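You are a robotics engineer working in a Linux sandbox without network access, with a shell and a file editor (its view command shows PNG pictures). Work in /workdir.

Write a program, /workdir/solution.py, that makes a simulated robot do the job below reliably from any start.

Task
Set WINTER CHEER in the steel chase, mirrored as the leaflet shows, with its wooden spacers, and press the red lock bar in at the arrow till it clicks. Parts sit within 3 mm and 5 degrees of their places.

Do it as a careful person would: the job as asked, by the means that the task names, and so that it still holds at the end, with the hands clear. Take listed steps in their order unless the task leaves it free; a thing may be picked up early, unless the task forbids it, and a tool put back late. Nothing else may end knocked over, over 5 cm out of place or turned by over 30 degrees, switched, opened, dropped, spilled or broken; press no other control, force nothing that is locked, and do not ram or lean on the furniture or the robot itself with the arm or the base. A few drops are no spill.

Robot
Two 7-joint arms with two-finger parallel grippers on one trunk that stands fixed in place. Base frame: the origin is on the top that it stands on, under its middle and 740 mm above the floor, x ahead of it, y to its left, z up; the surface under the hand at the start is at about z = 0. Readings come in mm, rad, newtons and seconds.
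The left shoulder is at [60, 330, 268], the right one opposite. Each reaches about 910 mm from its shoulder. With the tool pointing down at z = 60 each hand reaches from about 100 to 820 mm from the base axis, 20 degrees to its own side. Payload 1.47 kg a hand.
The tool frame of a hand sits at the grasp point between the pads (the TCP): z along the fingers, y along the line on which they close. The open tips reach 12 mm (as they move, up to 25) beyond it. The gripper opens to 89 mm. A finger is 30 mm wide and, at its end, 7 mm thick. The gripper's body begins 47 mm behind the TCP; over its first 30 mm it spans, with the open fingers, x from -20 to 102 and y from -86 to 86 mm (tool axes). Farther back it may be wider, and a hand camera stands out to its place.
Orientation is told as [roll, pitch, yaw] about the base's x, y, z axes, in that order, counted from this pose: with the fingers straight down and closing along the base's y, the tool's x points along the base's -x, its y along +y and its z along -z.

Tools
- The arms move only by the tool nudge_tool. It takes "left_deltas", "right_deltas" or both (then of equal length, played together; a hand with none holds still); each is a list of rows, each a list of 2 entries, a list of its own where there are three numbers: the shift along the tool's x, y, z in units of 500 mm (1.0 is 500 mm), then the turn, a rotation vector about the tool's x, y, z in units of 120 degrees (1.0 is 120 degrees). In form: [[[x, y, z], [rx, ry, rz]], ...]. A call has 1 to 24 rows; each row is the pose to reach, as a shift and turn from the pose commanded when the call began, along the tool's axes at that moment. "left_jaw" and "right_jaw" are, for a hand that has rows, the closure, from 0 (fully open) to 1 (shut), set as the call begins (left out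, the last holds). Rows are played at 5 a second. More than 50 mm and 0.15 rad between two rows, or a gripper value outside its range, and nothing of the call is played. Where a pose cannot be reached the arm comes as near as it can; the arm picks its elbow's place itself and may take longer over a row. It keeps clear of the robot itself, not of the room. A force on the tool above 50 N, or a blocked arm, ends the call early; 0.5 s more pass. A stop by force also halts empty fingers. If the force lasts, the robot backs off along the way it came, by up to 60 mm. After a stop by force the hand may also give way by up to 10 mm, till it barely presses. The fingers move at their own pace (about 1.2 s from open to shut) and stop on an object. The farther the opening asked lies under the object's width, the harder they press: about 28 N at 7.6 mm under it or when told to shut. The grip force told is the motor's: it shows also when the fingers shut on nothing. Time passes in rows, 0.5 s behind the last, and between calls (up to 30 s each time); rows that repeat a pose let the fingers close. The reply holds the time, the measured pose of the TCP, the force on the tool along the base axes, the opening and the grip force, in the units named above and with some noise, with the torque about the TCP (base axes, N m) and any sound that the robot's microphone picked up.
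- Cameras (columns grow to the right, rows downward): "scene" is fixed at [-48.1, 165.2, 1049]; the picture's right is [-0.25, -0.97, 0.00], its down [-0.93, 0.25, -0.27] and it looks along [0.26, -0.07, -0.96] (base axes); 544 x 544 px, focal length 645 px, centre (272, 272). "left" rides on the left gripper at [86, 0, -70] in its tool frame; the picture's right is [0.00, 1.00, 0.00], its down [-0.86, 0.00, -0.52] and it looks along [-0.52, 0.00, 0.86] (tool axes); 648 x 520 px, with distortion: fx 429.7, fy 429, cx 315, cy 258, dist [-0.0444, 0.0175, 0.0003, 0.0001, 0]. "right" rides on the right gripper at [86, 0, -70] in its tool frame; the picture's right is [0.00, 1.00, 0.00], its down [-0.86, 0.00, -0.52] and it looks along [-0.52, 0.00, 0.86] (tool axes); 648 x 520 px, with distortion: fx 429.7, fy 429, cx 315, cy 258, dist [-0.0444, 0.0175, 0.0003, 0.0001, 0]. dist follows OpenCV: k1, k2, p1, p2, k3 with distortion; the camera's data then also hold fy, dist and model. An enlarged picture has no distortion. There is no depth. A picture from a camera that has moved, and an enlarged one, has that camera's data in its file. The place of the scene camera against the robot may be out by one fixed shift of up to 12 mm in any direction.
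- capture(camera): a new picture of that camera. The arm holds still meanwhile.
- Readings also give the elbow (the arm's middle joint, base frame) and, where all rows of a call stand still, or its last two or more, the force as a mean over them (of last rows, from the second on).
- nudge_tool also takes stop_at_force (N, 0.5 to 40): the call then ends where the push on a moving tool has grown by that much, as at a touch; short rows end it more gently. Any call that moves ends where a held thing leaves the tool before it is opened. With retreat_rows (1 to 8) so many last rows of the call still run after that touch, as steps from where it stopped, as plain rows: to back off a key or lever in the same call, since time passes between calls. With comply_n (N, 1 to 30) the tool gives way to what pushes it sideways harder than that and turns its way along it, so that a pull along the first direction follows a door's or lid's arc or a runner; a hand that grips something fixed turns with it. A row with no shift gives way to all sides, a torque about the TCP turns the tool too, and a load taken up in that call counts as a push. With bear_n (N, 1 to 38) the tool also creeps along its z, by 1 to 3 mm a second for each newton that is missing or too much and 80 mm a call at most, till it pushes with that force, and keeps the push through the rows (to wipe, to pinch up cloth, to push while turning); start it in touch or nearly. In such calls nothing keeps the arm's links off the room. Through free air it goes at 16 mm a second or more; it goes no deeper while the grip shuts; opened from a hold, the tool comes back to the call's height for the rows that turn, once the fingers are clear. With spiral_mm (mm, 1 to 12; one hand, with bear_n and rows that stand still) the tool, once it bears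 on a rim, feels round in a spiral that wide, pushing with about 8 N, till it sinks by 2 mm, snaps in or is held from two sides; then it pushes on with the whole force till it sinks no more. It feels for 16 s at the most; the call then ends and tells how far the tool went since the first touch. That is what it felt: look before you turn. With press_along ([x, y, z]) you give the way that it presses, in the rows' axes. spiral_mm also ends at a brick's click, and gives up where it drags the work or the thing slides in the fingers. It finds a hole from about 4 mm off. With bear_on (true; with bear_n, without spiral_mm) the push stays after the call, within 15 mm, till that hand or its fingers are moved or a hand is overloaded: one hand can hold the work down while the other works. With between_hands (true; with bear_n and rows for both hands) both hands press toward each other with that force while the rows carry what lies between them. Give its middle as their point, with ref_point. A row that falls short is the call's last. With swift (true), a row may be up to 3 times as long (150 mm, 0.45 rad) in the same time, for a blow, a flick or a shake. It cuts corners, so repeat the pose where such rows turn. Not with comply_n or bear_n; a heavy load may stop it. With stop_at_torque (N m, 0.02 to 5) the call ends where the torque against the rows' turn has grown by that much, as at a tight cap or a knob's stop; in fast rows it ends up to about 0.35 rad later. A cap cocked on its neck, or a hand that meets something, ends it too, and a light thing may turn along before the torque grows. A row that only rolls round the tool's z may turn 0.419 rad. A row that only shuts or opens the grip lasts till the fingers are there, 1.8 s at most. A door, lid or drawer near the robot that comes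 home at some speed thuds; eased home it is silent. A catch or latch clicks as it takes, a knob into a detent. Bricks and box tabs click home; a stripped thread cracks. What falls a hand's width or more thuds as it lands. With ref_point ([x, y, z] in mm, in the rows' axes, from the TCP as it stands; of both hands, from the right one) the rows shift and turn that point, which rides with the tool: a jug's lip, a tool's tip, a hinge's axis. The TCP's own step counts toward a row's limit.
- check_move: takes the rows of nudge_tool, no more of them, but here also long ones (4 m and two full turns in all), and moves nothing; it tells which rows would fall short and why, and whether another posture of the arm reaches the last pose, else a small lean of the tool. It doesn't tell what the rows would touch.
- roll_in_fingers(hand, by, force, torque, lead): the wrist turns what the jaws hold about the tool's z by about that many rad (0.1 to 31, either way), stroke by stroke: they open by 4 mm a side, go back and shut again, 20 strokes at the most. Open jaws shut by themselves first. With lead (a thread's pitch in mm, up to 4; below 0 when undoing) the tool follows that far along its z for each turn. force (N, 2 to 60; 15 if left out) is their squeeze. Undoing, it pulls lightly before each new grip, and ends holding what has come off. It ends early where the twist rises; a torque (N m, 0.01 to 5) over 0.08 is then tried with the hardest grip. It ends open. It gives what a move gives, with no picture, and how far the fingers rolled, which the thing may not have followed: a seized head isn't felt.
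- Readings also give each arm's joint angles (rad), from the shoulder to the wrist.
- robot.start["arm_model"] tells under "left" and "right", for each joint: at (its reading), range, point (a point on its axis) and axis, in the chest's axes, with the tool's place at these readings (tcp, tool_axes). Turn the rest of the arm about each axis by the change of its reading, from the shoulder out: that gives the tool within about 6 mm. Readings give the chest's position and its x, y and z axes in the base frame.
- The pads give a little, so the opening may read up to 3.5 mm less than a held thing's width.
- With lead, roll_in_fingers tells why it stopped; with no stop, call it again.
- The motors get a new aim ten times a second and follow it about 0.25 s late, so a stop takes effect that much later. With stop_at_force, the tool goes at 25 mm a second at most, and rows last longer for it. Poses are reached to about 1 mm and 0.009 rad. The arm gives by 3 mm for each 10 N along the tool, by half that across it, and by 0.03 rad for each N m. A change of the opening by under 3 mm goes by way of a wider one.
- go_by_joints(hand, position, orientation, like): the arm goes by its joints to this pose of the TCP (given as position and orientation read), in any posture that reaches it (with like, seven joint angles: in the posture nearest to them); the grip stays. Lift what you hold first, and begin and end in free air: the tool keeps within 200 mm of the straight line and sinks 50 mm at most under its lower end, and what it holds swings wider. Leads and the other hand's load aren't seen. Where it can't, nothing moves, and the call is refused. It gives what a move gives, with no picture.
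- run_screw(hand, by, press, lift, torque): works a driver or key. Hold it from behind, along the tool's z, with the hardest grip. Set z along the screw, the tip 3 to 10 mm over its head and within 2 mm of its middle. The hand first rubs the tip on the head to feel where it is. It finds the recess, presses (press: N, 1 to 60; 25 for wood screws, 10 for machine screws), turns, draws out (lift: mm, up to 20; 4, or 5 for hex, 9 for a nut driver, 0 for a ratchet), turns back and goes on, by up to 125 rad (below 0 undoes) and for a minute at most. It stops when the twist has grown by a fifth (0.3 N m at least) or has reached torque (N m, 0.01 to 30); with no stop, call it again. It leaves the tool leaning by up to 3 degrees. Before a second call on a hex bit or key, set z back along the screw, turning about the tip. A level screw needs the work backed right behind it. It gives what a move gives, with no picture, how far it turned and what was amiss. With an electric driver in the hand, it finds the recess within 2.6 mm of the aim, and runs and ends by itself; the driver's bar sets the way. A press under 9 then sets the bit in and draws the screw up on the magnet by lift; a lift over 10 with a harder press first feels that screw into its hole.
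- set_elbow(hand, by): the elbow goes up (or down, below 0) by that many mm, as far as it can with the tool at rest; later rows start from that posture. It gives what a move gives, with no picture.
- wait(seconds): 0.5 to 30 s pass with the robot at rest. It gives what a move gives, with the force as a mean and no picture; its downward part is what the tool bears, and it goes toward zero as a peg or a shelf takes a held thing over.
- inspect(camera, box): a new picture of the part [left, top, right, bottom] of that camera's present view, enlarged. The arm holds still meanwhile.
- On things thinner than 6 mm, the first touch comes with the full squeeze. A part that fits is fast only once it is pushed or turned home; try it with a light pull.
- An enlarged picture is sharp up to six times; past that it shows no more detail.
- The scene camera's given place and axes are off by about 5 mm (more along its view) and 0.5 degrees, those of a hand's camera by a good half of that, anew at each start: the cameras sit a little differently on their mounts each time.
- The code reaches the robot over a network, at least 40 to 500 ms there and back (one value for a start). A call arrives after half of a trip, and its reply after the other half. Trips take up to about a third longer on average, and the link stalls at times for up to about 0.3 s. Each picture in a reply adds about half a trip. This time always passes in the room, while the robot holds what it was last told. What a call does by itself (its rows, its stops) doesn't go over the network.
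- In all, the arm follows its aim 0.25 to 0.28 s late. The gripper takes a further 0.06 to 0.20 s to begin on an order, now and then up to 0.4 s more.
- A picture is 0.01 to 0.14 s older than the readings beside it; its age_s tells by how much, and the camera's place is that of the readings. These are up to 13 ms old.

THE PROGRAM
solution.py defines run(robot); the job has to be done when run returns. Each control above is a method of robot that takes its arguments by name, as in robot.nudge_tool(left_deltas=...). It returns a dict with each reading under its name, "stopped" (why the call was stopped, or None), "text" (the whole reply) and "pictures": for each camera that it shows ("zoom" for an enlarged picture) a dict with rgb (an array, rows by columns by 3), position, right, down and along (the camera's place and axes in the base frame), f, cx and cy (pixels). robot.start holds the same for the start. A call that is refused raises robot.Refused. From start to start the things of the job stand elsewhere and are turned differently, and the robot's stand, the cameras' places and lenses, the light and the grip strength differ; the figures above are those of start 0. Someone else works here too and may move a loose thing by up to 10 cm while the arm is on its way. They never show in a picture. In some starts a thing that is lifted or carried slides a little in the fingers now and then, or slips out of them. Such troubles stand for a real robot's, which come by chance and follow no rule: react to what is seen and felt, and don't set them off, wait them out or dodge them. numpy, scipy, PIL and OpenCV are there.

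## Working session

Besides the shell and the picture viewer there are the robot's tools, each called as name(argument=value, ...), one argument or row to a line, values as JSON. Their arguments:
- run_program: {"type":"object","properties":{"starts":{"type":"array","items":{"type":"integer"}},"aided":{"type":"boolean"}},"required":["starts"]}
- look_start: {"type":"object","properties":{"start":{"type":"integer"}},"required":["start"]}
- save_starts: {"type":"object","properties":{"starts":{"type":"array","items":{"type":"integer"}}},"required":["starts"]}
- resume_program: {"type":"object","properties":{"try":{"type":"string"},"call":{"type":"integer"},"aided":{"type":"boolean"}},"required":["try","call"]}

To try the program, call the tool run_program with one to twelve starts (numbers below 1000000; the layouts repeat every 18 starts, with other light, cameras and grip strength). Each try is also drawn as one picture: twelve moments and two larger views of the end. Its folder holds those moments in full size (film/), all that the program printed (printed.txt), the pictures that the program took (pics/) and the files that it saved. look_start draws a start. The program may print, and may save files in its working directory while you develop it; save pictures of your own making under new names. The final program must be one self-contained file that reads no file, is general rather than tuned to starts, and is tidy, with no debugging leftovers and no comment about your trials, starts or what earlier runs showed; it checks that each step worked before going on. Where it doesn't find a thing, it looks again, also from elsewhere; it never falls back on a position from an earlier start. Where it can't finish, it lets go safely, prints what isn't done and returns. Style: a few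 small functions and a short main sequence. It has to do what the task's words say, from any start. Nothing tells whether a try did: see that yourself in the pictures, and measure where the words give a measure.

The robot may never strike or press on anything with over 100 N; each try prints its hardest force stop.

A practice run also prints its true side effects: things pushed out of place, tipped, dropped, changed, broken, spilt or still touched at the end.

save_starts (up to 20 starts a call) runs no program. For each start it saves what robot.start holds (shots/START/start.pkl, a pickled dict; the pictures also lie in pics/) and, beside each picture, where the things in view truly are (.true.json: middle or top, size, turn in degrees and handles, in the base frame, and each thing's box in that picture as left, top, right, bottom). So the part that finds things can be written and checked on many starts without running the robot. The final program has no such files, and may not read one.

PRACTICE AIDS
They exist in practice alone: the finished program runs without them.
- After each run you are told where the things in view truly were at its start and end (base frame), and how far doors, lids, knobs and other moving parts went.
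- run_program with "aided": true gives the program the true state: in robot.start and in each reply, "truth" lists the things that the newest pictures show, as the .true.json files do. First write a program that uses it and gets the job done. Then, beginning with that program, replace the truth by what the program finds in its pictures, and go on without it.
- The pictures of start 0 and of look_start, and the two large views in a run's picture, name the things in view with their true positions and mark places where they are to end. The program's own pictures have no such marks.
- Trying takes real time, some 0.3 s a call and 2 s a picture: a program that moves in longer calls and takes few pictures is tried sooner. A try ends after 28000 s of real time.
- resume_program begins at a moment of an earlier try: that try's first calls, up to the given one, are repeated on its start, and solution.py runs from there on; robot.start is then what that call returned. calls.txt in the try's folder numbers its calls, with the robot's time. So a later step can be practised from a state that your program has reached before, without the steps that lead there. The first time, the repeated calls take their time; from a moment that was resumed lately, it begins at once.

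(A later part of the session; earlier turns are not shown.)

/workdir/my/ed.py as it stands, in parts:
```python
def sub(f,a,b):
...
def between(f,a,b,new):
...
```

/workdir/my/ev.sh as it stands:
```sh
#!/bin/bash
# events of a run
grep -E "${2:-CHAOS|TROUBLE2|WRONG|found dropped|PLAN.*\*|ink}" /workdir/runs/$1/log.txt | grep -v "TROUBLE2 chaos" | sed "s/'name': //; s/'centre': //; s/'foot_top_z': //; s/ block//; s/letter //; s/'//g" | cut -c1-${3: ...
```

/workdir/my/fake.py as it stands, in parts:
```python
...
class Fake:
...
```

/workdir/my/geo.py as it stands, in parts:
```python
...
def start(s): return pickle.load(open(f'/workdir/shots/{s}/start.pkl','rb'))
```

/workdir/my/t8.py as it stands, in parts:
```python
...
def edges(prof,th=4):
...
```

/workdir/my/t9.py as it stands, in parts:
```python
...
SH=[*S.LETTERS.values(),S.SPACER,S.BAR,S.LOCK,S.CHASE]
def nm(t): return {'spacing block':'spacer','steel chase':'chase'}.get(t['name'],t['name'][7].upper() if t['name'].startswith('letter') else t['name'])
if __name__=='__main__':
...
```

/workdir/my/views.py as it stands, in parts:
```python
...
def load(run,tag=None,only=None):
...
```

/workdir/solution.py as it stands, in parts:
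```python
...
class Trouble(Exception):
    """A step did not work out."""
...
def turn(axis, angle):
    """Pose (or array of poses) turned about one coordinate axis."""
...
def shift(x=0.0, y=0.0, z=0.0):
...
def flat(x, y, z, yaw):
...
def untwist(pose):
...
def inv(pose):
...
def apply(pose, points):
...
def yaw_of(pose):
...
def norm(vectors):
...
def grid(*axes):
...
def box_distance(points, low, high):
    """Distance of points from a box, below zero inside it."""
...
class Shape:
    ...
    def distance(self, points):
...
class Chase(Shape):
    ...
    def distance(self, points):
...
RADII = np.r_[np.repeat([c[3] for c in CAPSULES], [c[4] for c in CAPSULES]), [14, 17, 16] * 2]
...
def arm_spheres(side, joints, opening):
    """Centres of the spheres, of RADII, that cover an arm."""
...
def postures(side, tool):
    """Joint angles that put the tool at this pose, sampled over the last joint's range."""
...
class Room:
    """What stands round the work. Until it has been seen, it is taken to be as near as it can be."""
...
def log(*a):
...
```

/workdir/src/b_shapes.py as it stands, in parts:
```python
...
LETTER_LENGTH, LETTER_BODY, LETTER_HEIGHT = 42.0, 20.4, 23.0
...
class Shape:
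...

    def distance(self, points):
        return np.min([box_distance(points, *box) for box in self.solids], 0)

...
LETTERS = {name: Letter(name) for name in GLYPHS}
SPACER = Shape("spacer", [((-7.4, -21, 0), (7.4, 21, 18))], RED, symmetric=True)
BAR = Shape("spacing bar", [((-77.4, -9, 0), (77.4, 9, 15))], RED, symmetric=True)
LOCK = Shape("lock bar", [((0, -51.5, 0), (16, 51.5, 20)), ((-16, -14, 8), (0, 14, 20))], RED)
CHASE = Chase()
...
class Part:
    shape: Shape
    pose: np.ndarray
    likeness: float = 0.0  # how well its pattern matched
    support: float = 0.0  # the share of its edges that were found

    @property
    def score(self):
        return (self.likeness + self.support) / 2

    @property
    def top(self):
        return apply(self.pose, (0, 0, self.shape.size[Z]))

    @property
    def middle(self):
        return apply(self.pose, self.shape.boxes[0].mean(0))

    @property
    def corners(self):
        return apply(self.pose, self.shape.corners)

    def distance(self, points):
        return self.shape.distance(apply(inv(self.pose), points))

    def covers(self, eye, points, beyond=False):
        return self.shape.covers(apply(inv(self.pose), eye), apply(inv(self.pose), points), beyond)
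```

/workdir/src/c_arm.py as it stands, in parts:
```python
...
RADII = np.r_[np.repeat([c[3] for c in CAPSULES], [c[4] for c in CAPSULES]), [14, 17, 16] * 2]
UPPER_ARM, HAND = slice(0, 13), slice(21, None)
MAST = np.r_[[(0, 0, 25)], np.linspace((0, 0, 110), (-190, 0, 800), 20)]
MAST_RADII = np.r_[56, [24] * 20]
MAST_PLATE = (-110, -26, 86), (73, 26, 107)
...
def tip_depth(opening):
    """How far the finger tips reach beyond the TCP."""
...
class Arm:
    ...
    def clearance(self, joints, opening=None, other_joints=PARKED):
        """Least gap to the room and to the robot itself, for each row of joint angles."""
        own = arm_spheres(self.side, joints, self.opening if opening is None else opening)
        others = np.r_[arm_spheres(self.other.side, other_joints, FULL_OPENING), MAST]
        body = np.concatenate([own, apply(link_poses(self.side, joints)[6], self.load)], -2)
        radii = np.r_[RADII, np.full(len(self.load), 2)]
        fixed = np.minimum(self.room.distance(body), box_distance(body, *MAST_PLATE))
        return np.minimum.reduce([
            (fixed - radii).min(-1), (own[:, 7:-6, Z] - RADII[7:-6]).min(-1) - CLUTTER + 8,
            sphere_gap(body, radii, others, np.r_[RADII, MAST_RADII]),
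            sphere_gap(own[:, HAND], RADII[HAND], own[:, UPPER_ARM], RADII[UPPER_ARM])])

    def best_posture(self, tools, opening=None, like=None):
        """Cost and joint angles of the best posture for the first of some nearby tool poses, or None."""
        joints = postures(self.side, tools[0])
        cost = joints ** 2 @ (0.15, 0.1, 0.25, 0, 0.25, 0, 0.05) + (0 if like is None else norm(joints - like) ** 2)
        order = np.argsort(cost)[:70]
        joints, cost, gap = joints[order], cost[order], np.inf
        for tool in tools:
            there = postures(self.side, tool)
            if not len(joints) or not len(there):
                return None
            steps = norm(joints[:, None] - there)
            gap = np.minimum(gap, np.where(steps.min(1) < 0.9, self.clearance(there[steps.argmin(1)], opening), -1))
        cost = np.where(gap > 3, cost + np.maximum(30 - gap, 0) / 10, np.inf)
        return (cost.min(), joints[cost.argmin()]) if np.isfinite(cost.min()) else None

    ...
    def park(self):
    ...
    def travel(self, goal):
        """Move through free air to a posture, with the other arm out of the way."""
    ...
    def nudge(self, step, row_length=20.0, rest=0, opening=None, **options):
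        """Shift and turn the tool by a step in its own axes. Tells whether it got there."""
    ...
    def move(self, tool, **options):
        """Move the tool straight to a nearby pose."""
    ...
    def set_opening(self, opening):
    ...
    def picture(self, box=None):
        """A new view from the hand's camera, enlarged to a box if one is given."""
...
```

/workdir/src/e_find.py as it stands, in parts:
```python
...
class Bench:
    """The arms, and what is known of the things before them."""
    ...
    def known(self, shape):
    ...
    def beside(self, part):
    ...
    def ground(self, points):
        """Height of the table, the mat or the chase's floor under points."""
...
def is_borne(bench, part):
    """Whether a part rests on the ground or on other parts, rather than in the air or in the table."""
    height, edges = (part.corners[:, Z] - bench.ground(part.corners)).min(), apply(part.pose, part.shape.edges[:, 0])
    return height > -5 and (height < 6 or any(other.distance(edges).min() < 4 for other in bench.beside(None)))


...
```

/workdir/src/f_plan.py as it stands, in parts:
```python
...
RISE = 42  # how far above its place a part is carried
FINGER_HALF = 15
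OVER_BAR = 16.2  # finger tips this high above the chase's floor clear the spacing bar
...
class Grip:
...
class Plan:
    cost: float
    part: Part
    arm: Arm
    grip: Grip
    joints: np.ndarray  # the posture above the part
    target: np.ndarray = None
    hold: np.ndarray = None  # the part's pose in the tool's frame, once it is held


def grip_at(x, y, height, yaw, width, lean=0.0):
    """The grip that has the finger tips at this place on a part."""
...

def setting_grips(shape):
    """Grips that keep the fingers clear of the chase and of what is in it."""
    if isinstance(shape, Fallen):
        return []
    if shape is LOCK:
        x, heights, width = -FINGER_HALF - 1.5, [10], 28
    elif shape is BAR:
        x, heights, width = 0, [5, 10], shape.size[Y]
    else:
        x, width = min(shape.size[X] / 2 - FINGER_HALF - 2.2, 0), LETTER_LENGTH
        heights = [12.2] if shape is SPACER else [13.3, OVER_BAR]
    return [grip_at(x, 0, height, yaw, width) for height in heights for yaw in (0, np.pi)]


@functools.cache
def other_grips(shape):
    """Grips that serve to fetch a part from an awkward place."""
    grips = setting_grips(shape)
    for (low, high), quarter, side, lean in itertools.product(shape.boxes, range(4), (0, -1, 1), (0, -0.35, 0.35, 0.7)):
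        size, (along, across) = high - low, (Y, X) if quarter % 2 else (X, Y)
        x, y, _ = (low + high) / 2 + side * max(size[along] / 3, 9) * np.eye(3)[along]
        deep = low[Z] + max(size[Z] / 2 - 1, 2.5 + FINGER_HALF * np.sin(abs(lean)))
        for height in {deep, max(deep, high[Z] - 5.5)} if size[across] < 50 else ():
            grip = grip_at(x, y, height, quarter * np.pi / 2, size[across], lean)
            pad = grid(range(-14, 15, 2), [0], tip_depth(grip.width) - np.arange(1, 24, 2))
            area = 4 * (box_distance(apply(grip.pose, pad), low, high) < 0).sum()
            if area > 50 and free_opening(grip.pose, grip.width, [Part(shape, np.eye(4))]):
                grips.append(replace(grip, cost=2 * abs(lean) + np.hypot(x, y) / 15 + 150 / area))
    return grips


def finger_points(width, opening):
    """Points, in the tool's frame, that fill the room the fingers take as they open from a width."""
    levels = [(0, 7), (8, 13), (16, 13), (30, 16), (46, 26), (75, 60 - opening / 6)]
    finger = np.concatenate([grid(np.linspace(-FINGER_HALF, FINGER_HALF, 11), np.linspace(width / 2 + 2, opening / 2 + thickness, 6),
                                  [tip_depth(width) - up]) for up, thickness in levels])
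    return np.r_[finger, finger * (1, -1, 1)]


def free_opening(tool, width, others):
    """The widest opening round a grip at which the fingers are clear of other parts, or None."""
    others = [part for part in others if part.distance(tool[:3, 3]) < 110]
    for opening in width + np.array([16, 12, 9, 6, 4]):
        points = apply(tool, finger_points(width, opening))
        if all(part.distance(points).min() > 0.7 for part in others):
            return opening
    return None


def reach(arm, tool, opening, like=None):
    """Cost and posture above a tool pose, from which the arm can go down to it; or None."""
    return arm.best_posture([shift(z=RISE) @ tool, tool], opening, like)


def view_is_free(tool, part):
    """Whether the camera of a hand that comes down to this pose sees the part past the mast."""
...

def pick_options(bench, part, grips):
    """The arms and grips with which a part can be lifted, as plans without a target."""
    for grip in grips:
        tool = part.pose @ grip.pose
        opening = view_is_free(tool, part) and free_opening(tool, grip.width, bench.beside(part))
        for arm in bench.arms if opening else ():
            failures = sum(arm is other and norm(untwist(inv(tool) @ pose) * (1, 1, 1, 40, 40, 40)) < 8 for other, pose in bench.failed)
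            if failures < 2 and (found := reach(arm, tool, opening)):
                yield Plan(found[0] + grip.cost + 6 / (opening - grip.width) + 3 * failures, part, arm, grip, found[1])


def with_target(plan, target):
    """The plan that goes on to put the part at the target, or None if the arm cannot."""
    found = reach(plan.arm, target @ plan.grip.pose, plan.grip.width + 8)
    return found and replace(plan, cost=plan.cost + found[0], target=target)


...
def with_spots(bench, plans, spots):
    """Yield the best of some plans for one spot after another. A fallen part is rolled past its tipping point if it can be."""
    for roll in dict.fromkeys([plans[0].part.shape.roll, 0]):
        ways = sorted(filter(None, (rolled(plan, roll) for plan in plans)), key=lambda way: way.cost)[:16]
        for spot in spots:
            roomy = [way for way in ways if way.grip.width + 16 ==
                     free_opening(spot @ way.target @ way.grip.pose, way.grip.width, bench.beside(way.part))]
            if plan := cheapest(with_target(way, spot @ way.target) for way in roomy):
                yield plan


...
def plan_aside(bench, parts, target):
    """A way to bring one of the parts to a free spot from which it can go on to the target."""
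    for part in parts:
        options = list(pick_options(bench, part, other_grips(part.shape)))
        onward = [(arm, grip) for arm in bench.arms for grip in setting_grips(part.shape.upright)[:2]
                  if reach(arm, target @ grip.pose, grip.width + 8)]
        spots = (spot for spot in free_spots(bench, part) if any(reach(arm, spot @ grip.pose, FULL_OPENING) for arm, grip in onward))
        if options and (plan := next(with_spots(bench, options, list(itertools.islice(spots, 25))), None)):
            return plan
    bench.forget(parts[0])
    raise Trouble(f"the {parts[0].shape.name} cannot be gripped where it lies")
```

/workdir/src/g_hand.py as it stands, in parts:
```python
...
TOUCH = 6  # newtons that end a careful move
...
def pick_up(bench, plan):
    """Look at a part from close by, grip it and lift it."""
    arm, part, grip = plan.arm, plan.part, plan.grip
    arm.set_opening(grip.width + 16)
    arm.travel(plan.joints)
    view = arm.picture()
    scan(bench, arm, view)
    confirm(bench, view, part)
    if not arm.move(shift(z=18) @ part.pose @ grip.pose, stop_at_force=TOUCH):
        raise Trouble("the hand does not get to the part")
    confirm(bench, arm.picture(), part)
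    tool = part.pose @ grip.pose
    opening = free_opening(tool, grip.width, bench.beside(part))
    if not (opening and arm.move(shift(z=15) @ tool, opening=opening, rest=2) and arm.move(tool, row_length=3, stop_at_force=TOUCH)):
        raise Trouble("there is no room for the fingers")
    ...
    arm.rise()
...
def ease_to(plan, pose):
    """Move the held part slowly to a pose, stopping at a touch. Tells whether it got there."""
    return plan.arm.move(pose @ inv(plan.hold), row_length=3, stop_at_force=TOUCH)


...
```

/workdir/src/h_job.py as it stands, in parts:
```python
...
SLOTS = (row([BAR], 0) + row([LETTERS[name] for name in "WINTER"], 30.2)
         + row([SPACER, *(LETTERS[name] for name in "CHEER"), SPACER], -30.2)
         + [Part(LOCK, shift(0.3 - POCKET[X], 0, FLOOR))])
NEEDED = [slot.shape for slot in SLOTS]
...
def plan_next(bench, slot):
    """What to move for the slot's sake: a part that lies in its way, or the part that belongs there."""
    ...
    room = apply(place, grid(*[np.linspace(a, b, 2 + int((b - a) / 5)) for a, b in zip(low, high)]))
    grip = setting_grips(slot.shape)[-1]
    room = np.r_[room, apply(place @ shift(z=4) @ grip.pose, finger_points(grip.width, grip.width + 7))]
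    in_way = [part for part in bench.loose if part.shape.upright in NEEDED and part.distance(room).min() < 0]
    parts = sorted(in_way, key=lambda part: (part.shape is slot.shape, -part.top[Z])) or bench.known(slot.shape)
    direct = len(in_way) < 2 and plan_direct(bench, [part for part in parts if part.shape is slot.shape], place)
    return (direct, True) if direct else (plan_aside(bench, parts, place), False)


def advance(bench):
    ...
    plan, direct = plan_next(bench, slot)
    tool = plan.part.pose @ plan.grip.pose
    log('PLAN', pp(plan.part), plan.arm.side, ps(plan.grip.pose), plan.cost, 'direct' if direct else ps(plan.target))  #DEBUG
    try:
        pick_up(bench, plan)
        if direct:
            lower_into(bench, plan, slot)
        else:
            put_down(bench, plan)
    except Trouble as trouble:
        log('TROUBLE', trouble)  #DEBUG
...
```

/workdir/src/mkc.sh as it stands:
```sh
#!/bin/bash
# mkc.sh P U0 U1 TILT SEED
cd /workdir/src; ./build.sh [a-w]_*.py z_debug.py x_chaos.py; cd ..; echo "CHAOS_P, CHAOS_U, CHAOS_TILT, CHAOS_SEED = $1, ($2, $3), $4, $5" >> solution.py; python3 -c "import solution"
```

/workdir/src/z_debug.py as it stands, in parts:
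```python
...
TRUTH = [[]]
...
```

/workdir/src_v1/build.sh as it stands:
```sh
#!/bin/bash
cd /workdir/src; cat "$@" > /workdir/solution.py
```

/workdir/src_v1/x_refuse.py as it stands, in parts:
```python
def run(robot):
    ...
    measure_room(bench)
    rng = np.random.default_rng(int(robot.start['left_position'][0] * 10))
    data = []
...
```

View /workdir/runs/020_start3/film/07_625s.png

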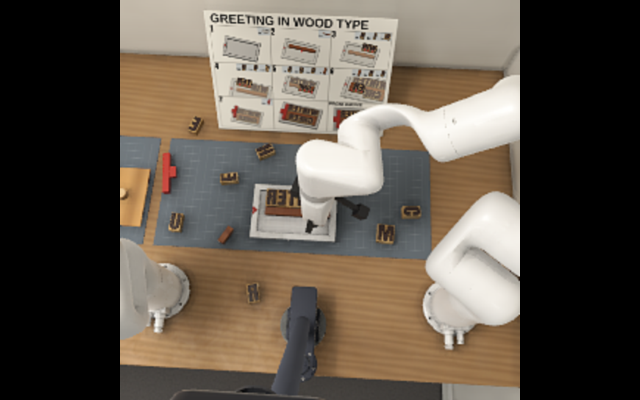

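```bash
cd /workdir/my; awk '$1>=518 && $1<=570' ../runs/020_start3/log.txt | grep -E "view|leg" | cut -c1-120; cat > t29.py <<'E'
from views import *
from solution import *
run=sys.argv[1]; room=Room(**pickle.load(open(f'/workdir/runs/{run}/bench.pkl','rb'))[0])
for v in load(run,only=[int(a) for a in sys.argv[2:]]):
    own=v.robot[:len(RADII)]
    Q=postures(v.side,v.tool); e=norm(arm_spheres(v.side,Q,v.opening)-own).max(1)
    d=room.distance(own)-RADII
    print(v.d['n'],Q[e.argmin()],round(e.min(),1),d.argmin(),d.min().round(1),own[d.argmin()])
np.set_printoptions(threshold=10000)
print(Q[abs(Q[:,6]-Q[e.argmin(),6])<.5])
E
python3 t29.py 020_start3 108 109 110 111 112 113 114
```

```text
518 leg right 595.9 (226.3 -23.2 79.9 / -179.4 -0.8 -89.7) off 0.03 err [-0.01 -0.22  0.42] w 42.0 
520 view 97
525 view 98
528 view 99
531 view 100
535 view 101
538 view 102
541 view 103
544 view 104
547 view 105
550 view 106
553 view 107
557 view 108
560 view 109
564 leg right 625.0 (247.3 -21.4 82.8 / 178.1 -1.5 -106.8) off 0.02 err [-0.39 -0.03  0.18] w 42.0 the right upper arm l
566 leg right 626.5 (279.2 -23.7 87.4 / 179.0 -5.4 -131.3) off 0.03 err [0.45 0.29 0.11] w 42.0 hardest press of base, t
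569 leg right 628.5 (403.8 -24.6 80.8 / -179.9 3.8 -179.4) off 0.01 err [0.09 0.47 0.18] w 42.0 hardest press of base, t
570 view 110
108 [-0.57  1.3   1.69  2.57 -1.33  1.37 -2.76] 36.8 15 -6.1 [ 342.   -446.15  312.63]
109 [-0.57  1.3   1.69  2.57 -1.33  1.37 -2.76] 37.2 15 -6.1 [ 342.   -446.15  312.63]
110 [-0.45  0.49  1.21  2.27 -0.74  0.78 -1.88] 0.9 15 34.9 [ 266.29 -405.15  484.34]
111 [-0.33  0.59  1.07  2.25 -0.85  0.75 -1.8 ] 4.9 15 40.5 [ 289.85 -399.48  461.25]
112 [-0.36  0.53  1.37  2.1  -0.3   1.11 -1.96] 1.3 15 63.4 [ 284.31 -376.57  474.2 ]
113 [ 0.44  0.19  0.29  2.29 -0.13  0.63  0.84] 1.4 37 48.3 [494.73 -26.84 163.1 ]
114 [ 0.41  0.28  0.31  2.27 -0.15  0.61  0.84] 1.9 37 30.7 [498.46 -25.51 133.71]
[[ 1.61  0.42 -0.89  2.25  0.52  0.69  0.36]
 [ 1.55  0.39 -0.82  2.25  0.46  0.67  0.4 ]
 [ 1.48  0.36 -0.75  2.26  0.4   0.65  0.44]
 [ 1.4   0.34 -0.67  2.26  0.35  0.64  0.48]
 [ 1.31  0.32 -0.59  2.26  0.29  0.63  0.52]
 [ 1.22  0.3  -0.49  2.27  0.24  0.62  0.56]
 [ 1.12  0.28 -0.39  2.27  0.18  0.62  0.6 ]
 [ 1.01  0.27 -0.28  2.27  0.13  0.61  0.64]
 [ 0.89  0.27 -0.16  2.27  0.07  0.61  0.68]
 [ 0.77  0.26 -0.04  2.27  0.02  0.61  0.72]
 [ 0.65  0.26  0.08  2.27 -0.04  0.61  0.76]
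 [ 0.52  0.27  0.2   2.27 -0.1   0.61  0.8 ]
 [ 0.41  0.28  0.31  2.27 -0.15  0.61  0.84]
 [ 0.3   0.29  0.42  2.27 -0.21  0.62  0.88]
 [ 0.2   0.3   0.52  2.27 -0.26  0.63  0.92]
 [ 0.11  0.32  0.61  2.26 -0.32  0.64  0.96]
 [ 0.02  0.34  0.7   2.26 -0.37  0.65  1.  ]
 [-0.05  0.37  0.77  2.26 -0.43  0.66  1.04]
 [-0.12  0.4   0.84  2.25 -0.49  0.68  1.08]
 [-0.18  0.43  0.91  2.25 -0.54  0.7   1.12]
 [-0.24  0.46  0.97  2.24 -0.6   0.72  1.16]
 [-0.29  0.5   1.02  2.23 -0.66  0.74  1.2 ]
 [-0.33  0.55  1.08  2.23 -0.72  0.77  1.24]
 [-0.38  0.59  1.12  2.22 -0.78  0.81  1.28]
 [-0.41  0.65  1.17  2.21 -0.84  0.84  1.32]]
```

```bash
cd /workdir/my; cat > t30.py <<'E'
import sys,re,glob,os,pickle; sys.path.insert(0,'/workdir')
from solution import *
from scipy.optimize import least_squares
import solution as S
S.JOINT_LOW=S.JOINT_LOW-.5; S.JOINT_HIGH=S.JOINT_HIGH+.5
def meta(run):
    with open(f'/workdir/runs/{run}/views.pkl','rb') as f:
        while True:
            try: d=pickle.load(f)
            except EOFError: return
            del d['raw']; yield d
def joints(d):
    own=d['robot'][:len(RADII)]; Q=postures(d['side'],d['tool'])
    if not len(Q): return None
    e=norm(arm_spheres(d['side'],Q,d['opening'])-own).max(1)
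    return least_squares(lambda q:(arm_spheres(d['side'],q,d['opening'])-own).ravel(),Q[e.argmin()],max_nfev=6).x
out=[]
for run in sorted(os.path.basename(r) for r in glob.glob('/workdir/runs/01[89]*')+glob.glob('/workdir/runs/02*')):
    room=Room(**pickle.load(open(f'/workdir/runs/{run}/bench.pkl','rb'))[0])
    M={d['n']:d for d in meta(run)}; prev=None
    for l in open(f'/workdir/runs/{run}/log.txt'):
        w=l.split()
        if w[1]=='leg': prev=None
        if w[1]=='view':
            n=int(w[2])
            if prev and norm(M[n]['tool'][:3,3]-M[prev]['tool'][:3,3])>5 and M[n]['side']==M[prev]['side']:
                a,b=joints(M[prev]),joints(M[n])
                if a is not None and b is not None:
                    Q=postures(M[n]['side'],M[n]['tool']); p=Q[norm(Q-a).argmin()]
                    sp=[arm_spheres(M[n]['side'],q,50) for q in (a,p,b)]
                    out.append((run,n,M[n]['side'],a,b,norm(sp[1]-sp[2]).max(),[(room.distance(s)-RADII)[:21].min() for s in sp],M[prev]['tool'],M[n]['tool']))
            prev=n
pickle.dump(out,open('drift.pkl','wb'))
print(len(out),np.percentile([o[5] for o in out],(50,90,99)))
for o in sorted(out,key=lambda o:-o[5])[:25]: print(o[0],o[1],o[2][0],o[3],o[4]-o[3],round(o[5]),np.round(o[6]))
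print()
for o in sorted(out,key=lambda o:o[6][2])[:15]: print(o[0],o[1],o[2][0],o[3],o[4]-o[3],round(o[5]),np.round(o[6]))
E
python3 t30.py; python3 -c "
import pickle;s=pickle.load(open('/workdir/shots/0/start.pkl','rb'));print([j['range'] for j in s['arm_model']['right']['joints']] if 'joints' in s['arm_model']['right'] else s['arm_model']['right'])"
```

```text
895 [ 3.36 10.86 56.86]
018_start14 69 r [-0.44 -0.49 -0.45  2.89  0.09  1.08 -2.56] [ 0.1   0.49 -0.16 -0.21  0.28  0.12 -0.36] 113 [188.  81. 126.]
020_start12 72 r [ 0.64 -0.07  0.06  2.6   0.03  0.62 -0.83] [-0.01  0.07 -0.    0.05  0.   -0.13 -0.03] 94 [209. 218. 220.]
020_start3 50 l [ 0.71 -0.11  0.26  2.65  0.06  0.58 -0.66] [-0.01  0.1   0.01  0.02 -0.05 -0.14  0.05] 90 [163. 163. 163.]
018_start14 101 r [ 0.46  0.07  0.86  2.64 -1.48  0.89  2.57] [ 0.12  0.34 -0.04 -0.06 -0.2   0.36  0.23] 78 [293. 293. 293.]
020_start16 75 r [ 0.28 -0.05 -0.08  2.59  0.06  0.6  -0.37] [-0.    0.06  0.    0.02 -0.04 -0.09  0.03] 70 [83. 92. 88.]
020_start17 86 l [ 0.56 -0.1   0.38  2.63  0.06  0.6  -0.5 ] [-0.    0.1   0.01  0.01 -0.05 -0.1   0.05] 65 [162. 162. 162.]
018_start8 59 r [ 0.19 -0.09  0.63  2.6   0.07  0.63  2.31] [-0.01  0.08  0.    0.04 -0.09 -0.11  0.08] 64 [137. 146. 141.]
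018_start8 141 r [ 0.89  0.11  0.02  2.49 -1.35  0.52  2.12] [ 0.09  0.14 -0.09 -0.04 -0.2  -0.01  0.23] 64 [151. 150. 151.]
018_start11 120 r [ 0.87  0.69  0.85  2.   -1.47  1.48  2.48] [ 0.03  0.08 -0.06  0.   -0.08 -0.03  0.1 ] 64 [151. 151. 151.]
019_start7 195 r [ 0.46  0.11  0.48  2.47 -1.23  0.53  2.  ] [ 0.07  0.15 -0.03 -0.03 -0.32  0.09  0.33] 56 [199. 199. 199.]
018_start14 114 l [ 0.58  0.08  0.54  2.53 -0.08  0.54 -1.48] [-0.01 -0.08  0.02 -0.01  0.08  0.08 -0.06] 56 [34. 34. 34.]
018_start14 70 r [-0.34  0.   -0.61  2.68  0.37  1.2  -2.92] [-0.02 -0.06 -0.01 -0.02 -0.04  0.09  0.04] 55 [126. 117. 129.]
020_start16 100 r [-0.03 -0.05 -0.11  2.61 -0.04  0.59 -0.04] [ 0.    0.06 -0.01  0.02  0.05 -0.08 -0.05] 55 [64. 61. 63.]
019_start7 360 r [ 0.62 -0.09  0.45  2.62  0.11  0.59 -0.6 ] [-0.02  0.1  -0.01  0.03 -0.06 -0.12  0.03] 54 [198. 199. 199.]
020_start9 92 l [ 0.38 -0.09 -0.08  2.63  0.01  0.59 -1.45] [ 0.    0.08  0.01  0.01 -0.02 -0.08  0.03] 52 [149. 149. 149.]
018_start11 98 r [ 0.89  0.07 -0.59  2.55  0.09  0.54 -0.06] [ 0.12 -0.08 -0.13 -0.02 -0.1   0.08  0.08] 52 [113.  92.  95.]
019_start11 244 r [ 1.53  0.05 -0.33  2.55  0.42  0.8   0.62] [-0.02 -0.07  0.01 -0.02 -0.05  0.07  0.05] 46 [151. 118. 151.]
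020_start3 117 r [ 0.75 -0.11  0.34  2.63  0.04  0.63 -0.51] [-0.02  0.11  0.   -0.01 -0.11 -0.06  0.07] 45 [ 98. 103. 103.]
018_start14 167 r [-0.03 -0.07  0.22  2.62  0.03  0.58  0.88] [-0.    0.05  0.02  0.05 -0.18 -0.15  0.18] 40 [232. 230. 233.]
020_start2 101 l [ 0.44 -0.07  0.24  2.6   0.04  0.59 -0.95] [-0.    0.08  0.    0.02 -0.01 -0.12  0.02] 38 [188. 188. 188.]
018_start8 149 l [ 0.71 -0.1   0.33  2.63  0.07  0.61 -0.56] [-0.01  0.12  0.01 -0.01 -0.07 -0.1   0.06] 37 [149. 149. 149.]
018_start7 257 r [ 0.81 -0.07  0.27  2.61  0.02  0.6  -0.52] [-0.02  0.08 -0.01  0.03 -0.02 -0.11 -0.  ] 36 [199. 199. 199.]
020_start2 75 l [ 0.75  0.1   0.53  2.56  0.58  0.56 -2.03] [-0.02 -0.08  0.   -0.01 -0.    0.09  0.02] 32 [188. 188. 188.]
019_start7 70 r [ 0.59  0.1  -0.16  2.5   0.03  0.55 -1.17] [-0.   -0.07  0.   -0.01 -0.03  0.07  0.03] 31 [171. 164. 160.]
018_start14 107 r [ 0.74  0.08  0.22  2.52 -0.03  0.54  0.97] [-0.   -0.07  0.01 -0.01  0.03  0.08 -0.02] 31 [293. 293. 293.]

020_start3 100 r [-0.54  1.16  1.67  2.53 -1.25  1.28 -2.76] [-0.05  0.02  0.01  0.03 -0.01 -0.02 -0.02] 22 [ 8. -8. -7.]
020_start3 98 r [-0.57  1.15  1.71  2.55 -1.23  1.32 -2.76] [ 0.03  0.01 -0.03 -0.02 -0.02 -0.03 -0.01] 8 [2. 8. 8.]
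020_start3 66 r [ 0.78 -0.33  0.31  2.94  0.19  0.52 -0.97] [ 0.01 -0.1  -0.02 -0.02  0.01  0.11 -0.  ] 2 [51. 27. 27.]
019_start14 79 l [ 0.55  0.14  0.42  2.37 -0.07  0.63 -1.47] [ 0.03  0.08 -0.02 -0.02 -0.09 -0.03  0.07] 1 [29. 29. 29.]
019_start14 80 l [ 0.58  0.22  0.4   2.35 -0.16  0.59 -1.41] [-0.08 -0.06  0.06 -0.    0.16  0.05 -0.15] 2 [29. 29. 29.]
019_start14 150 l [ 0.61  0.09  0.34  2.44 -0.1   0.61 -0.53] [-0.09  0.08  0.08 -0.   -0.04 -0.06  0.02] 6 [29. 29. 29.]
019_start14 151 l [ 0.51  0.17  0.42  2.44 -0.13  0.55 -0.51] [-0.01 -0.07  0.02 -0.01  0.06  0.07 -0.04] 7 [29. 29. 29.]
019_start14 153 l [ 0.59  0.14  0.31  2.38 -0.07  0.64  0.95] [ 0.02  0.1  -0.03  0.03 -0.08 -0.14  0.06] 3 [29. 29. 29.]
019_start14 197 l [ 0.67  0.11  0.26  2.41  0.01  0.65 -0.65] [ 0.03  0.05 -0.01  0.04 -0.09 -0.1   0.09] 0 [29. 29. 29.]
019_start14 198 l [ 0.69  0.16  0.25  2.45 -0.08  0.55 -0.56] [-0.09 -0.06  0.09 -0.02  0.02  0.08 -0.01] 20 [29. 29. 29.]
019_start14 200 l [ 0.58  0.04  0.33  2.49 -0.01  0.61 -0.65] [-0.07  0.13  0.06  0.01 -0.11 -0.12  0.08] 11 [29. 29. 29.]
020_start3 71 r [-0.01 -0.47  0.06  2.98  0.13  0.62  0.22] [ 0.02  0.11 -0.    0.    0.02 -0.1  -0.01] 2 [34. 35. 33.]
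020_start3 72 r [ 0.01 -0.35  0.06  2.98  0.15  0.52  0.21] [-0.01 -0.09  0.   -0.03 -0.02  0.13  0.02] 4 [33. 30. 34.]
018_start14 48 l [ 0.69  0.39  0.27  2.03 -0.2   0.71 -0.27] [-0.02  0.07 -0.   -0.03  0.02 -0.   -0.03] 5 [34. 34. 34.]
018_start14 49 l [ 0.67  0.46  0.27  2.   -0.18  0.7  -0.3 ] [-0.01 -0.04  0.02 -0.02  0.02  0.06 -0.01] 2 [34. 34. 34.]
{'at': [0.61628, -0.1789, 0.07121, 2.05076, 0.01326, 1.26955, -2.45952], 'range': [[-3.05433, 3.05433], [-2.02458, 2.05949], [-3.05433, 3.05433], [-0.05236, 3.15905], [-3.05433, 3.05433], [-1.65806, 3.10669], [-3.05433, 3.05433]], 'point': [[60.0, -330.0, 0.0], [60.0, -330.0, 0.0], [17.4, -360.1, 288.4], [57.3, -327.3, 297.7], [328.4, -105.7, 270.0], [328.4, -105.7, 270.0], [387.3, -57.8, 173.0]], 'axis': [[0.0, 0.0, 1.0], [-0.578, 0.8161, 0.0], [-0.1452, -0.1029, 0.984], [-0.6337, 0.7735, -0.0127], [0.741, 0.6023, -0.2969], [-0.6307, 0.776, -0.0001], [0.0, -0.0001, -1.0]], 'slides': [False, False, False, False, False, False, False], 'tcp': [387.3, -57.8, 23.2], 'tool_axes': [[-1.0, -0.0004, 0.0], [-0.0004, 1.0, -0.0001], [0.0, -0.0001, -1.0]]}
```

```bash
cd /workdir/my; python3 - <<'E'
from ed import *
sub('f_plan.py','''    joints: np.ndarray  # the posture above the part
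''','''    opening: float  # of the fingers as they come down
    joints: np.ndarray  # the posture above the part
''')
between('f_plan.py','def setting_grips','def finger_points','''def setting_grips(shape):
    """Series of grips, each from deep to shallow, that keep the fingers clear of the chase and of what is in it."""
    if isinstance(shape, Fallen):
        return []
    if shape is LOCK:
        x, heights, width = -FINGER_HALF - 1.5, [10], 28
    elif shape is BAR:
        x, heights, width = 0, [5, 10], shape.size[Y]
    else:
        x, width = min(shape.size[X] / 2 - FINGER_HALF - 2.2, 0), LETTER_LENGTH
        heights = [12.2] if shape is SPACER else [13.3, OVER_BAR]
    return [[grip_at(x, 0, height, yaw, width) for height in heights] for yaw in (0, np.pi)]


@functools.cache
def other_grips(shape):
    """Series of grips, each from deep to shallow, that serve to fetch a part from an awkward place."""
    series = []
    for (low, high), quarter, side, lean in itertools.product(shape.boxes, range(4), (0, -1, 1), (0, -0.35, 0.35, 0.7)):
        size, (along, across) = high - low, (Y, X) if quarter % 2 else (X, Y)
        x, y, _ = (low + high) / 2 + side * max(size[along] / 3, 9) * np.eye(3)[along]
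        deep = low[Z] + max(size[Z] / 2 - 1, 2.5 + FINGER_HALF * np.sin(abs(lean)))
        series.append([])
        for height in np.r_[deep, np.arange(high[Z] - 3.2, deep, -1.5)[::-1]] if size[across] < 50 else ():
            grip = grip_at(x, y, height, quarter * np.pi / 2, size[across], lean)
            pad = grid(range(-14, 15, 2), [0], tip_depth(grip.width) - np.arange(0.5, 24))
            area = 2 * (box_distance(apply(grip.pose, pad), low, high) < 0).sum()
            if area > 40 and shape.distance(apply(grip.pose, finger_points(grip.width, grip.width + 16))).min() > 0.7:
                series[-1].append(replace(grip, cost=2 * abs(lean) + np.hypot(x, y) / 15 + 150 / area))
    return list(filter(None, series))


def levelled(grip, part):
    """The grip turned about its lower finger tip, so that the fingers close more nearly level on a tilted part."""
    _, slope, steepness = (part.pose @ grip.pose)[Z, :3]
    angle = np.clip(np.arctan2(slope, -steepness), -0.3, 0.3)
    tip = shift(0, -np.sign(slope) * grip.width / 2, tip_depth(grip.width))
    return Grip(grip.pose @ tip @ turn(X, angle) @ inv(tip), grip.width, grip.cost + 3 * abs(angle))


@functools.cache
''')
between('f_plan.py','def free_opening','def reach(','''def free_opening(bench, part, tool, width, margin=0.7):
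    """The widest opening round a grip on a part at which the fingers are clear of other things, or None."""
    others = [other for other in bench.beside(part) if other.distance(tool[:3, 3]) < 110]
    for opening in width + np.array([16, 12, 9, 6, 4]):
        points = apply(tool, finger_points(width, opening))
        if (points[:, Z] > bench.room.ground(points) + margin).all() and all(other.distance(points).min() > margin for other in others):
            return opening
    return None


''')
between('f_plan.py','def pick_options','def with_target','''def roomy_grips(bench, part, series):
    """From each series, the deepest grip for which the fingers have room, with their opening."""
    sloping = [grips for grips in series if abs((part.pose @ grips[0].pose)[Z, Y]) > 0.1]
    for grips in series + [[levelled(grip, part) for grip in grips] for grips in sloping]:
        for grip in grips:
            if opening := free_opening(bench, part, part.pose @ grip.pose, grip.width):
                yield grip, opening
                break


def pick_options(bench, part, series):
    """The arms and grips with which a part can be lifted, as plans without a target."""
    for grip, opening in roomy_grips(bench, part, series):
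        tool = part.pose @ grip.pose
        for arm in bench.arms if view_is_free(tool, part) else ():
            failures = sum(arm is other and norm(untwist(inv(tool) @ pose) * (1, 1, 1, 40, 40, 40)) < 8 for other, pose in bench.failed)
            if failures < 2 and (found := reach(arm, tool, opening)):
                yield Plan(found[0] + grip.cost + 6 / (opening - grip.width) + 3 * failures, part, arm, grip, opening, found[1])


''')
sub('f_plan.py','''free_opening(spot @ way.target @ way.grip.pose, way.grip.width, bench.beside(way.part))]''','''free_opening(bench, way.part, spot @ way.target @ way.grip.pose, way.grip.width)]''')
sub('f_plan.py','''for grip in setting_grips(part.shape.upright)[:2]''','''for grip, *_ in setting_grips(part.shape.upright)''')
sub('h_job.py','grip = setting_grips(slot.shape)[-1]','grip = setting_grips(slot.shape)[0][-1]')
sub('g_hand.py','''    arm.set_opening(grip.width + 16)
    arm.travel''','''    arm.set_opening(plan.opening)
    arm.travel''')
sub('g_hand.py','''arm.move(shift(z=18) @ part.pose @ grip.pose, stop''','''arm.move(part.pose @ grip.pose @ shift(z=-18), stop''')
sub('g_hand.py','''free_opening(tool, grip.width, bench.beside(part))
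    if not (opening and arm.move(shift(z=15) @ tool,''','''free_opening(bench, part, tool, grip.width, margin=0)
    if not (opening and arm.move(tool @ shift(z=-15),''')
sub('g_hand.py','''    return plan.arm.move(pose @ inv(plan.hold), row_length=3, stop_at_force=TOUCH)
''','''    arrived = plan.arm.move(pose @ inv(plan.hold), row_length=3, stop_at_force=TOUCH)
    if "blocked" in str(plan.arm.reply["stopped"]):
        raise Trouble(f"the {plan.arm.side} arm is blocked")
    return arrived
''')
sub('h_job.py','''    in_way = [part for part in bench.loose if part.shape.upright in NEEDED and part.distance(room).min() < 0]
''','''    movable = [part for part in bench.loose if part.shape.upright in NEEDED]
    in_way = [part for part in movable if part.distance(room).min() < 10 * isinstance(part.shape, Fallen)]
''')
sub('h_job.py','''    return (direct, True) if direct else (plan_aside(bench, parts, place), False)
''','''    if direct:
        return direct, True
    neighbours = [other for other in movable + bench.placed[-1:] if other not in parts and other.distance(parts[0].outline).min() < 12]
    return plan_aside(bench, parts + neighbours, place), False
''')
sub('h_job.py','''    tool = plan.part.pose @ plan.grip.pose
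''','''    if plan.part in bench.placed:
        bench.loose.append(bench.placed.pop())
    tool = plan.part.pose @ plan.grip.pose
''')
sub('b_shapes.py','''    def distance(self, points):
        return self.shape.distance(apply''','''    @property
    def outline(self):
        return apply(self.pose, self.shape.edges[:, 0])

    def distance(self, points):
        return self.shape.distance(apply''')
sub('e_find.py','''    height, edges = (part.corners[:, Z] - bench.ground(part.corners)).min(), apply(part.pose, part.shape.edges[:, 0])
    return height > -5 and (height < 6 or any(other.distance(edges).min() < 4''','''    height = (part.corners[:, Z] - bench.ground(part.corners)).min()
    return height > -5 and (height < 6 or any(other.distance(part.outline).min() < 4''')
# arm margins
sub('c_arm.py','''        fixed = np.minimum(self.room.distance(body), box_distance(body, *MAST_PLATE))
''','''        fixed = np.minimum(self.room.distance(body), box_distance(body, *MAST_PLATE))
        fixed[:, ELBOW] -= ELBOW_PLAY
''')
sub('c_arm.py','''UPPER_ARM, HAND = slice(0, 13), slice(21, None)
''','''UPPER_ARM, ELBOW, HAND = slice(0, 13), slice(10, 21), slice(21, None)
ELBOW_PLAY = 25  # the arm picks its elbow's place itself
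''')
sub('c_arm.py','np.where(gap > 3, cost','np.where(gap > 7, cost')
E
../src/mk.sh; cat > t31.py <<'E'
# offline feasibility of all layouts
import time,pickle,glob
from fake import *
from solution import *
os.chdir('/tmp')
by={s.name:s for s in (*LETTERS.values(),SPACER,BAR,LOCK,CHASE)}
def bench_of(k):
    run=sorted(r for r in glob.glob('/workdir/runs/*/bench.pkl') if int(r.split('start')[1].split('/')[0])%18==k and r.split('/')[3]>'016')[-1]
    b=Bench(Fake(k)); room,loose,_=pickle.load(open(run,'rb')); vars(b.room).update(room)
    b.loose=[Part(by[n],p) for n,p in loose]
    for p in b.loose: p.pose=flat(*p.pose[:2,3],b.room.ground(p.top),yaw_of(p.pose))
    return b
if __name__=='__main__':
  for k in map(int,sys.argv[1:]):
    b=bench_of(k); out=[]; t=time.time()
    for a in b.arms: a.park()
    for _ in range(25):
        if len(b.placed)==15: break
        slot=SLOTS[len(b.placed)]
        if not b.known(slot.shape): out.append('MISSING '+slot.shape.name); b.placed.append(Part(slot.shape,b.known(CHASE)[0].pose@slot.pose)); continue
        try: p,direct=plan_next(b,slot)
        except Trouble as e: out.append('!!'+str(e)); b.placed.append(Part(slot.shape,b.known(CHASE)[0].pose@slot.pose)); continue
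        g=min(p.arm.clearance(q[None],p.opening)[0] for q in (p.joints,reach(p.arm,p.target@p.grip.pose,50)[1]))
        if p.cost>3 or not direct or g<25: out.append(f"{p.part.shape.name}{'' if direct else '~'}:{p.arm.side[0]}{p.cost:.1f}/{g:.0f}")
        p.part.pose=p.target
        if direct: b.loose.remove(p.part); b.placed.append(p.part)
    print(k,round(time.time()-t),*out,flush=True)
E
(python3 t31.py 0 1 2 3 4 5 6 7 8 > /tmp/o1 2>&1 & python3 t31.py 9 10 11 12 13 14 15 16 17 > /tmp/o2 2>&1; wait); cat /tmp/o1 /tmp/o2
```

```text
0 4 I:r3.6/13 E~:r3.9/29
1 7 N:l3.3/19 E~:l3.7/35 C:l3.6/38 E~:l5.0/15 MISSING E R~:l5.5/11 spacer~:r7.3/52
2 4 N~:l3.6/23
3 4 T~:l4.3/27
4 3 N~:l3.8/30 E:l3.9/16
5 5 T~:l4.8/22 E~:l5.0/28 spacer~:r4.2/26
6 3 I~:l4.7/29 N:r3.9/39 spacer:l3.7/10
7 3 E:r3.0/18 spacer~:l2.1/44
8 3 N~:l3.6/32 spacer:r3.8/18
9 3 I:l3.2/36 N:l3.1/18 R~:l2.4/69
10 8 W:l3.0/21 E:l3.6/10 E~:l9.8/9 E~:r4.2/29 R~:r4.7/18 lock bar~:r3.8/34
11 6 W~:l2.5/47 T:l2.0/24 R~:r4.1/42 spacer:l2.3/23
12 6 N~:l2.8/35 R~:r4.1/52 spacer~:l3.4/24
13 1 MISSING N R:r3.0/16
14 5 H~:l4.0/31 R~:r4.4/38 spacer~:r5.7/53
15 4 I~:l2.0/52 E~:l1.6/64
16 3 MISSING R spacer~:l4.0/31
17 4 W~:l3.6/24 E~:r7.4/10
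```

```bash
cd /workdir/src; cat > x_chaos.py <<'E'

CHAOS = {}
_carry = carry
def carry(plan, target):
    arm = plan.arm
    rng = CHAOS.setdefault('rng', np.random.default_rng(int(abs(arm.robot.start['left_position'][0]) * 10) + CHAOS_SEED))
    n = CHAOS.get(plan.part.shape.name, 0)
    if n < 1 and not isinstance(plan.part.shape, Fallen) and rng.random() < CHAOS_P and (CHAOS_U[1] < 1 or plan.target[Z, 3] > 4):
        CHAOS[plan.part.shape.name] = n + 1
        goal = shift(z=RISE) @ target @ inv(plan.hold)
        way = (goal - arm.tool)[:3, 3] * (1, 1, 0)
        u = rng.uniform(*CHAOS_U)
        tilt = rng.uniform(-1, 1) * CHAOS_TILT
        there = shift(*way * u) @ shift(z=12 * abs(tilt)) @ arm.tool @ shift(z=30) @ turn(Y, tilt) @ shift(z=-30)
        if u > 1:
            there = shift(*rng.uniform(-1, 1, 2) * (u - 1) * 60) @ goal @ turn(Z, rng.uniform(-1, 1) * (u - 1))
        found = arm.best_posture([there], like=arm.joints)
        if found:
            arm.travel(found[1])
            step = there[:3, :3].T @ (way / norm(way) * (rng.uniform(5, 40) if u < 1 else 1))
            arm.nudge(np.r_[step, 0, 0, 0], row_length=norm(step) / 3, opening=plan.grip.width + 12)
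            arm.set_opening(max(plan.grip.width - 10, 0))
            v = arm.picture()
            t = min(TRUTH[0], key=lambda t: np.linalg.norm(np.array(t['centre'][:2]) - arm.tool[:2, 3]) + 1000 * (plan.part.shape.name.lower().replace('spacer', 'spacing block') not in t['name'].replace('letter ', '').replace(' block', '') .replace('spacing', 'spacing block').replace('block bar', 'bar').split('|')), default={})
            log('CHAOS', plan.part.shape.name, 'u', u, 'tilt', tilt, {k: t.get(k) for k in ('name', 'centre', 'yaw', 'tilt', 'foot_top_z')})
            raise Trouble('chaos')
    return _carry(plan, target)
E
./mkc.sh 0.8 0.65 1.35 0.3 1; sed -i 's/CHAOS|TROUBLE2|WRONG|found dropped|PLAN.\*\\\*|ink/CHAOS|TROUBLE2|WRONG|examined|leant/' ../my/ev.sh; cat ../my/ev.sh
```

```text
#!/bin/bash
# events of a run
grep -E "${2:-CHAOS|TROUBLE2|WRONG|examined|leant}" /workdir/runs/$1/log.txt | grep -v "TROUBLE2 chaos" | sed "s/'name': //; s/'centre': //; s/'foot_top_z': //; s/ block//; s/letter //; s/'//g" | cut -c1-${3:-170}
```

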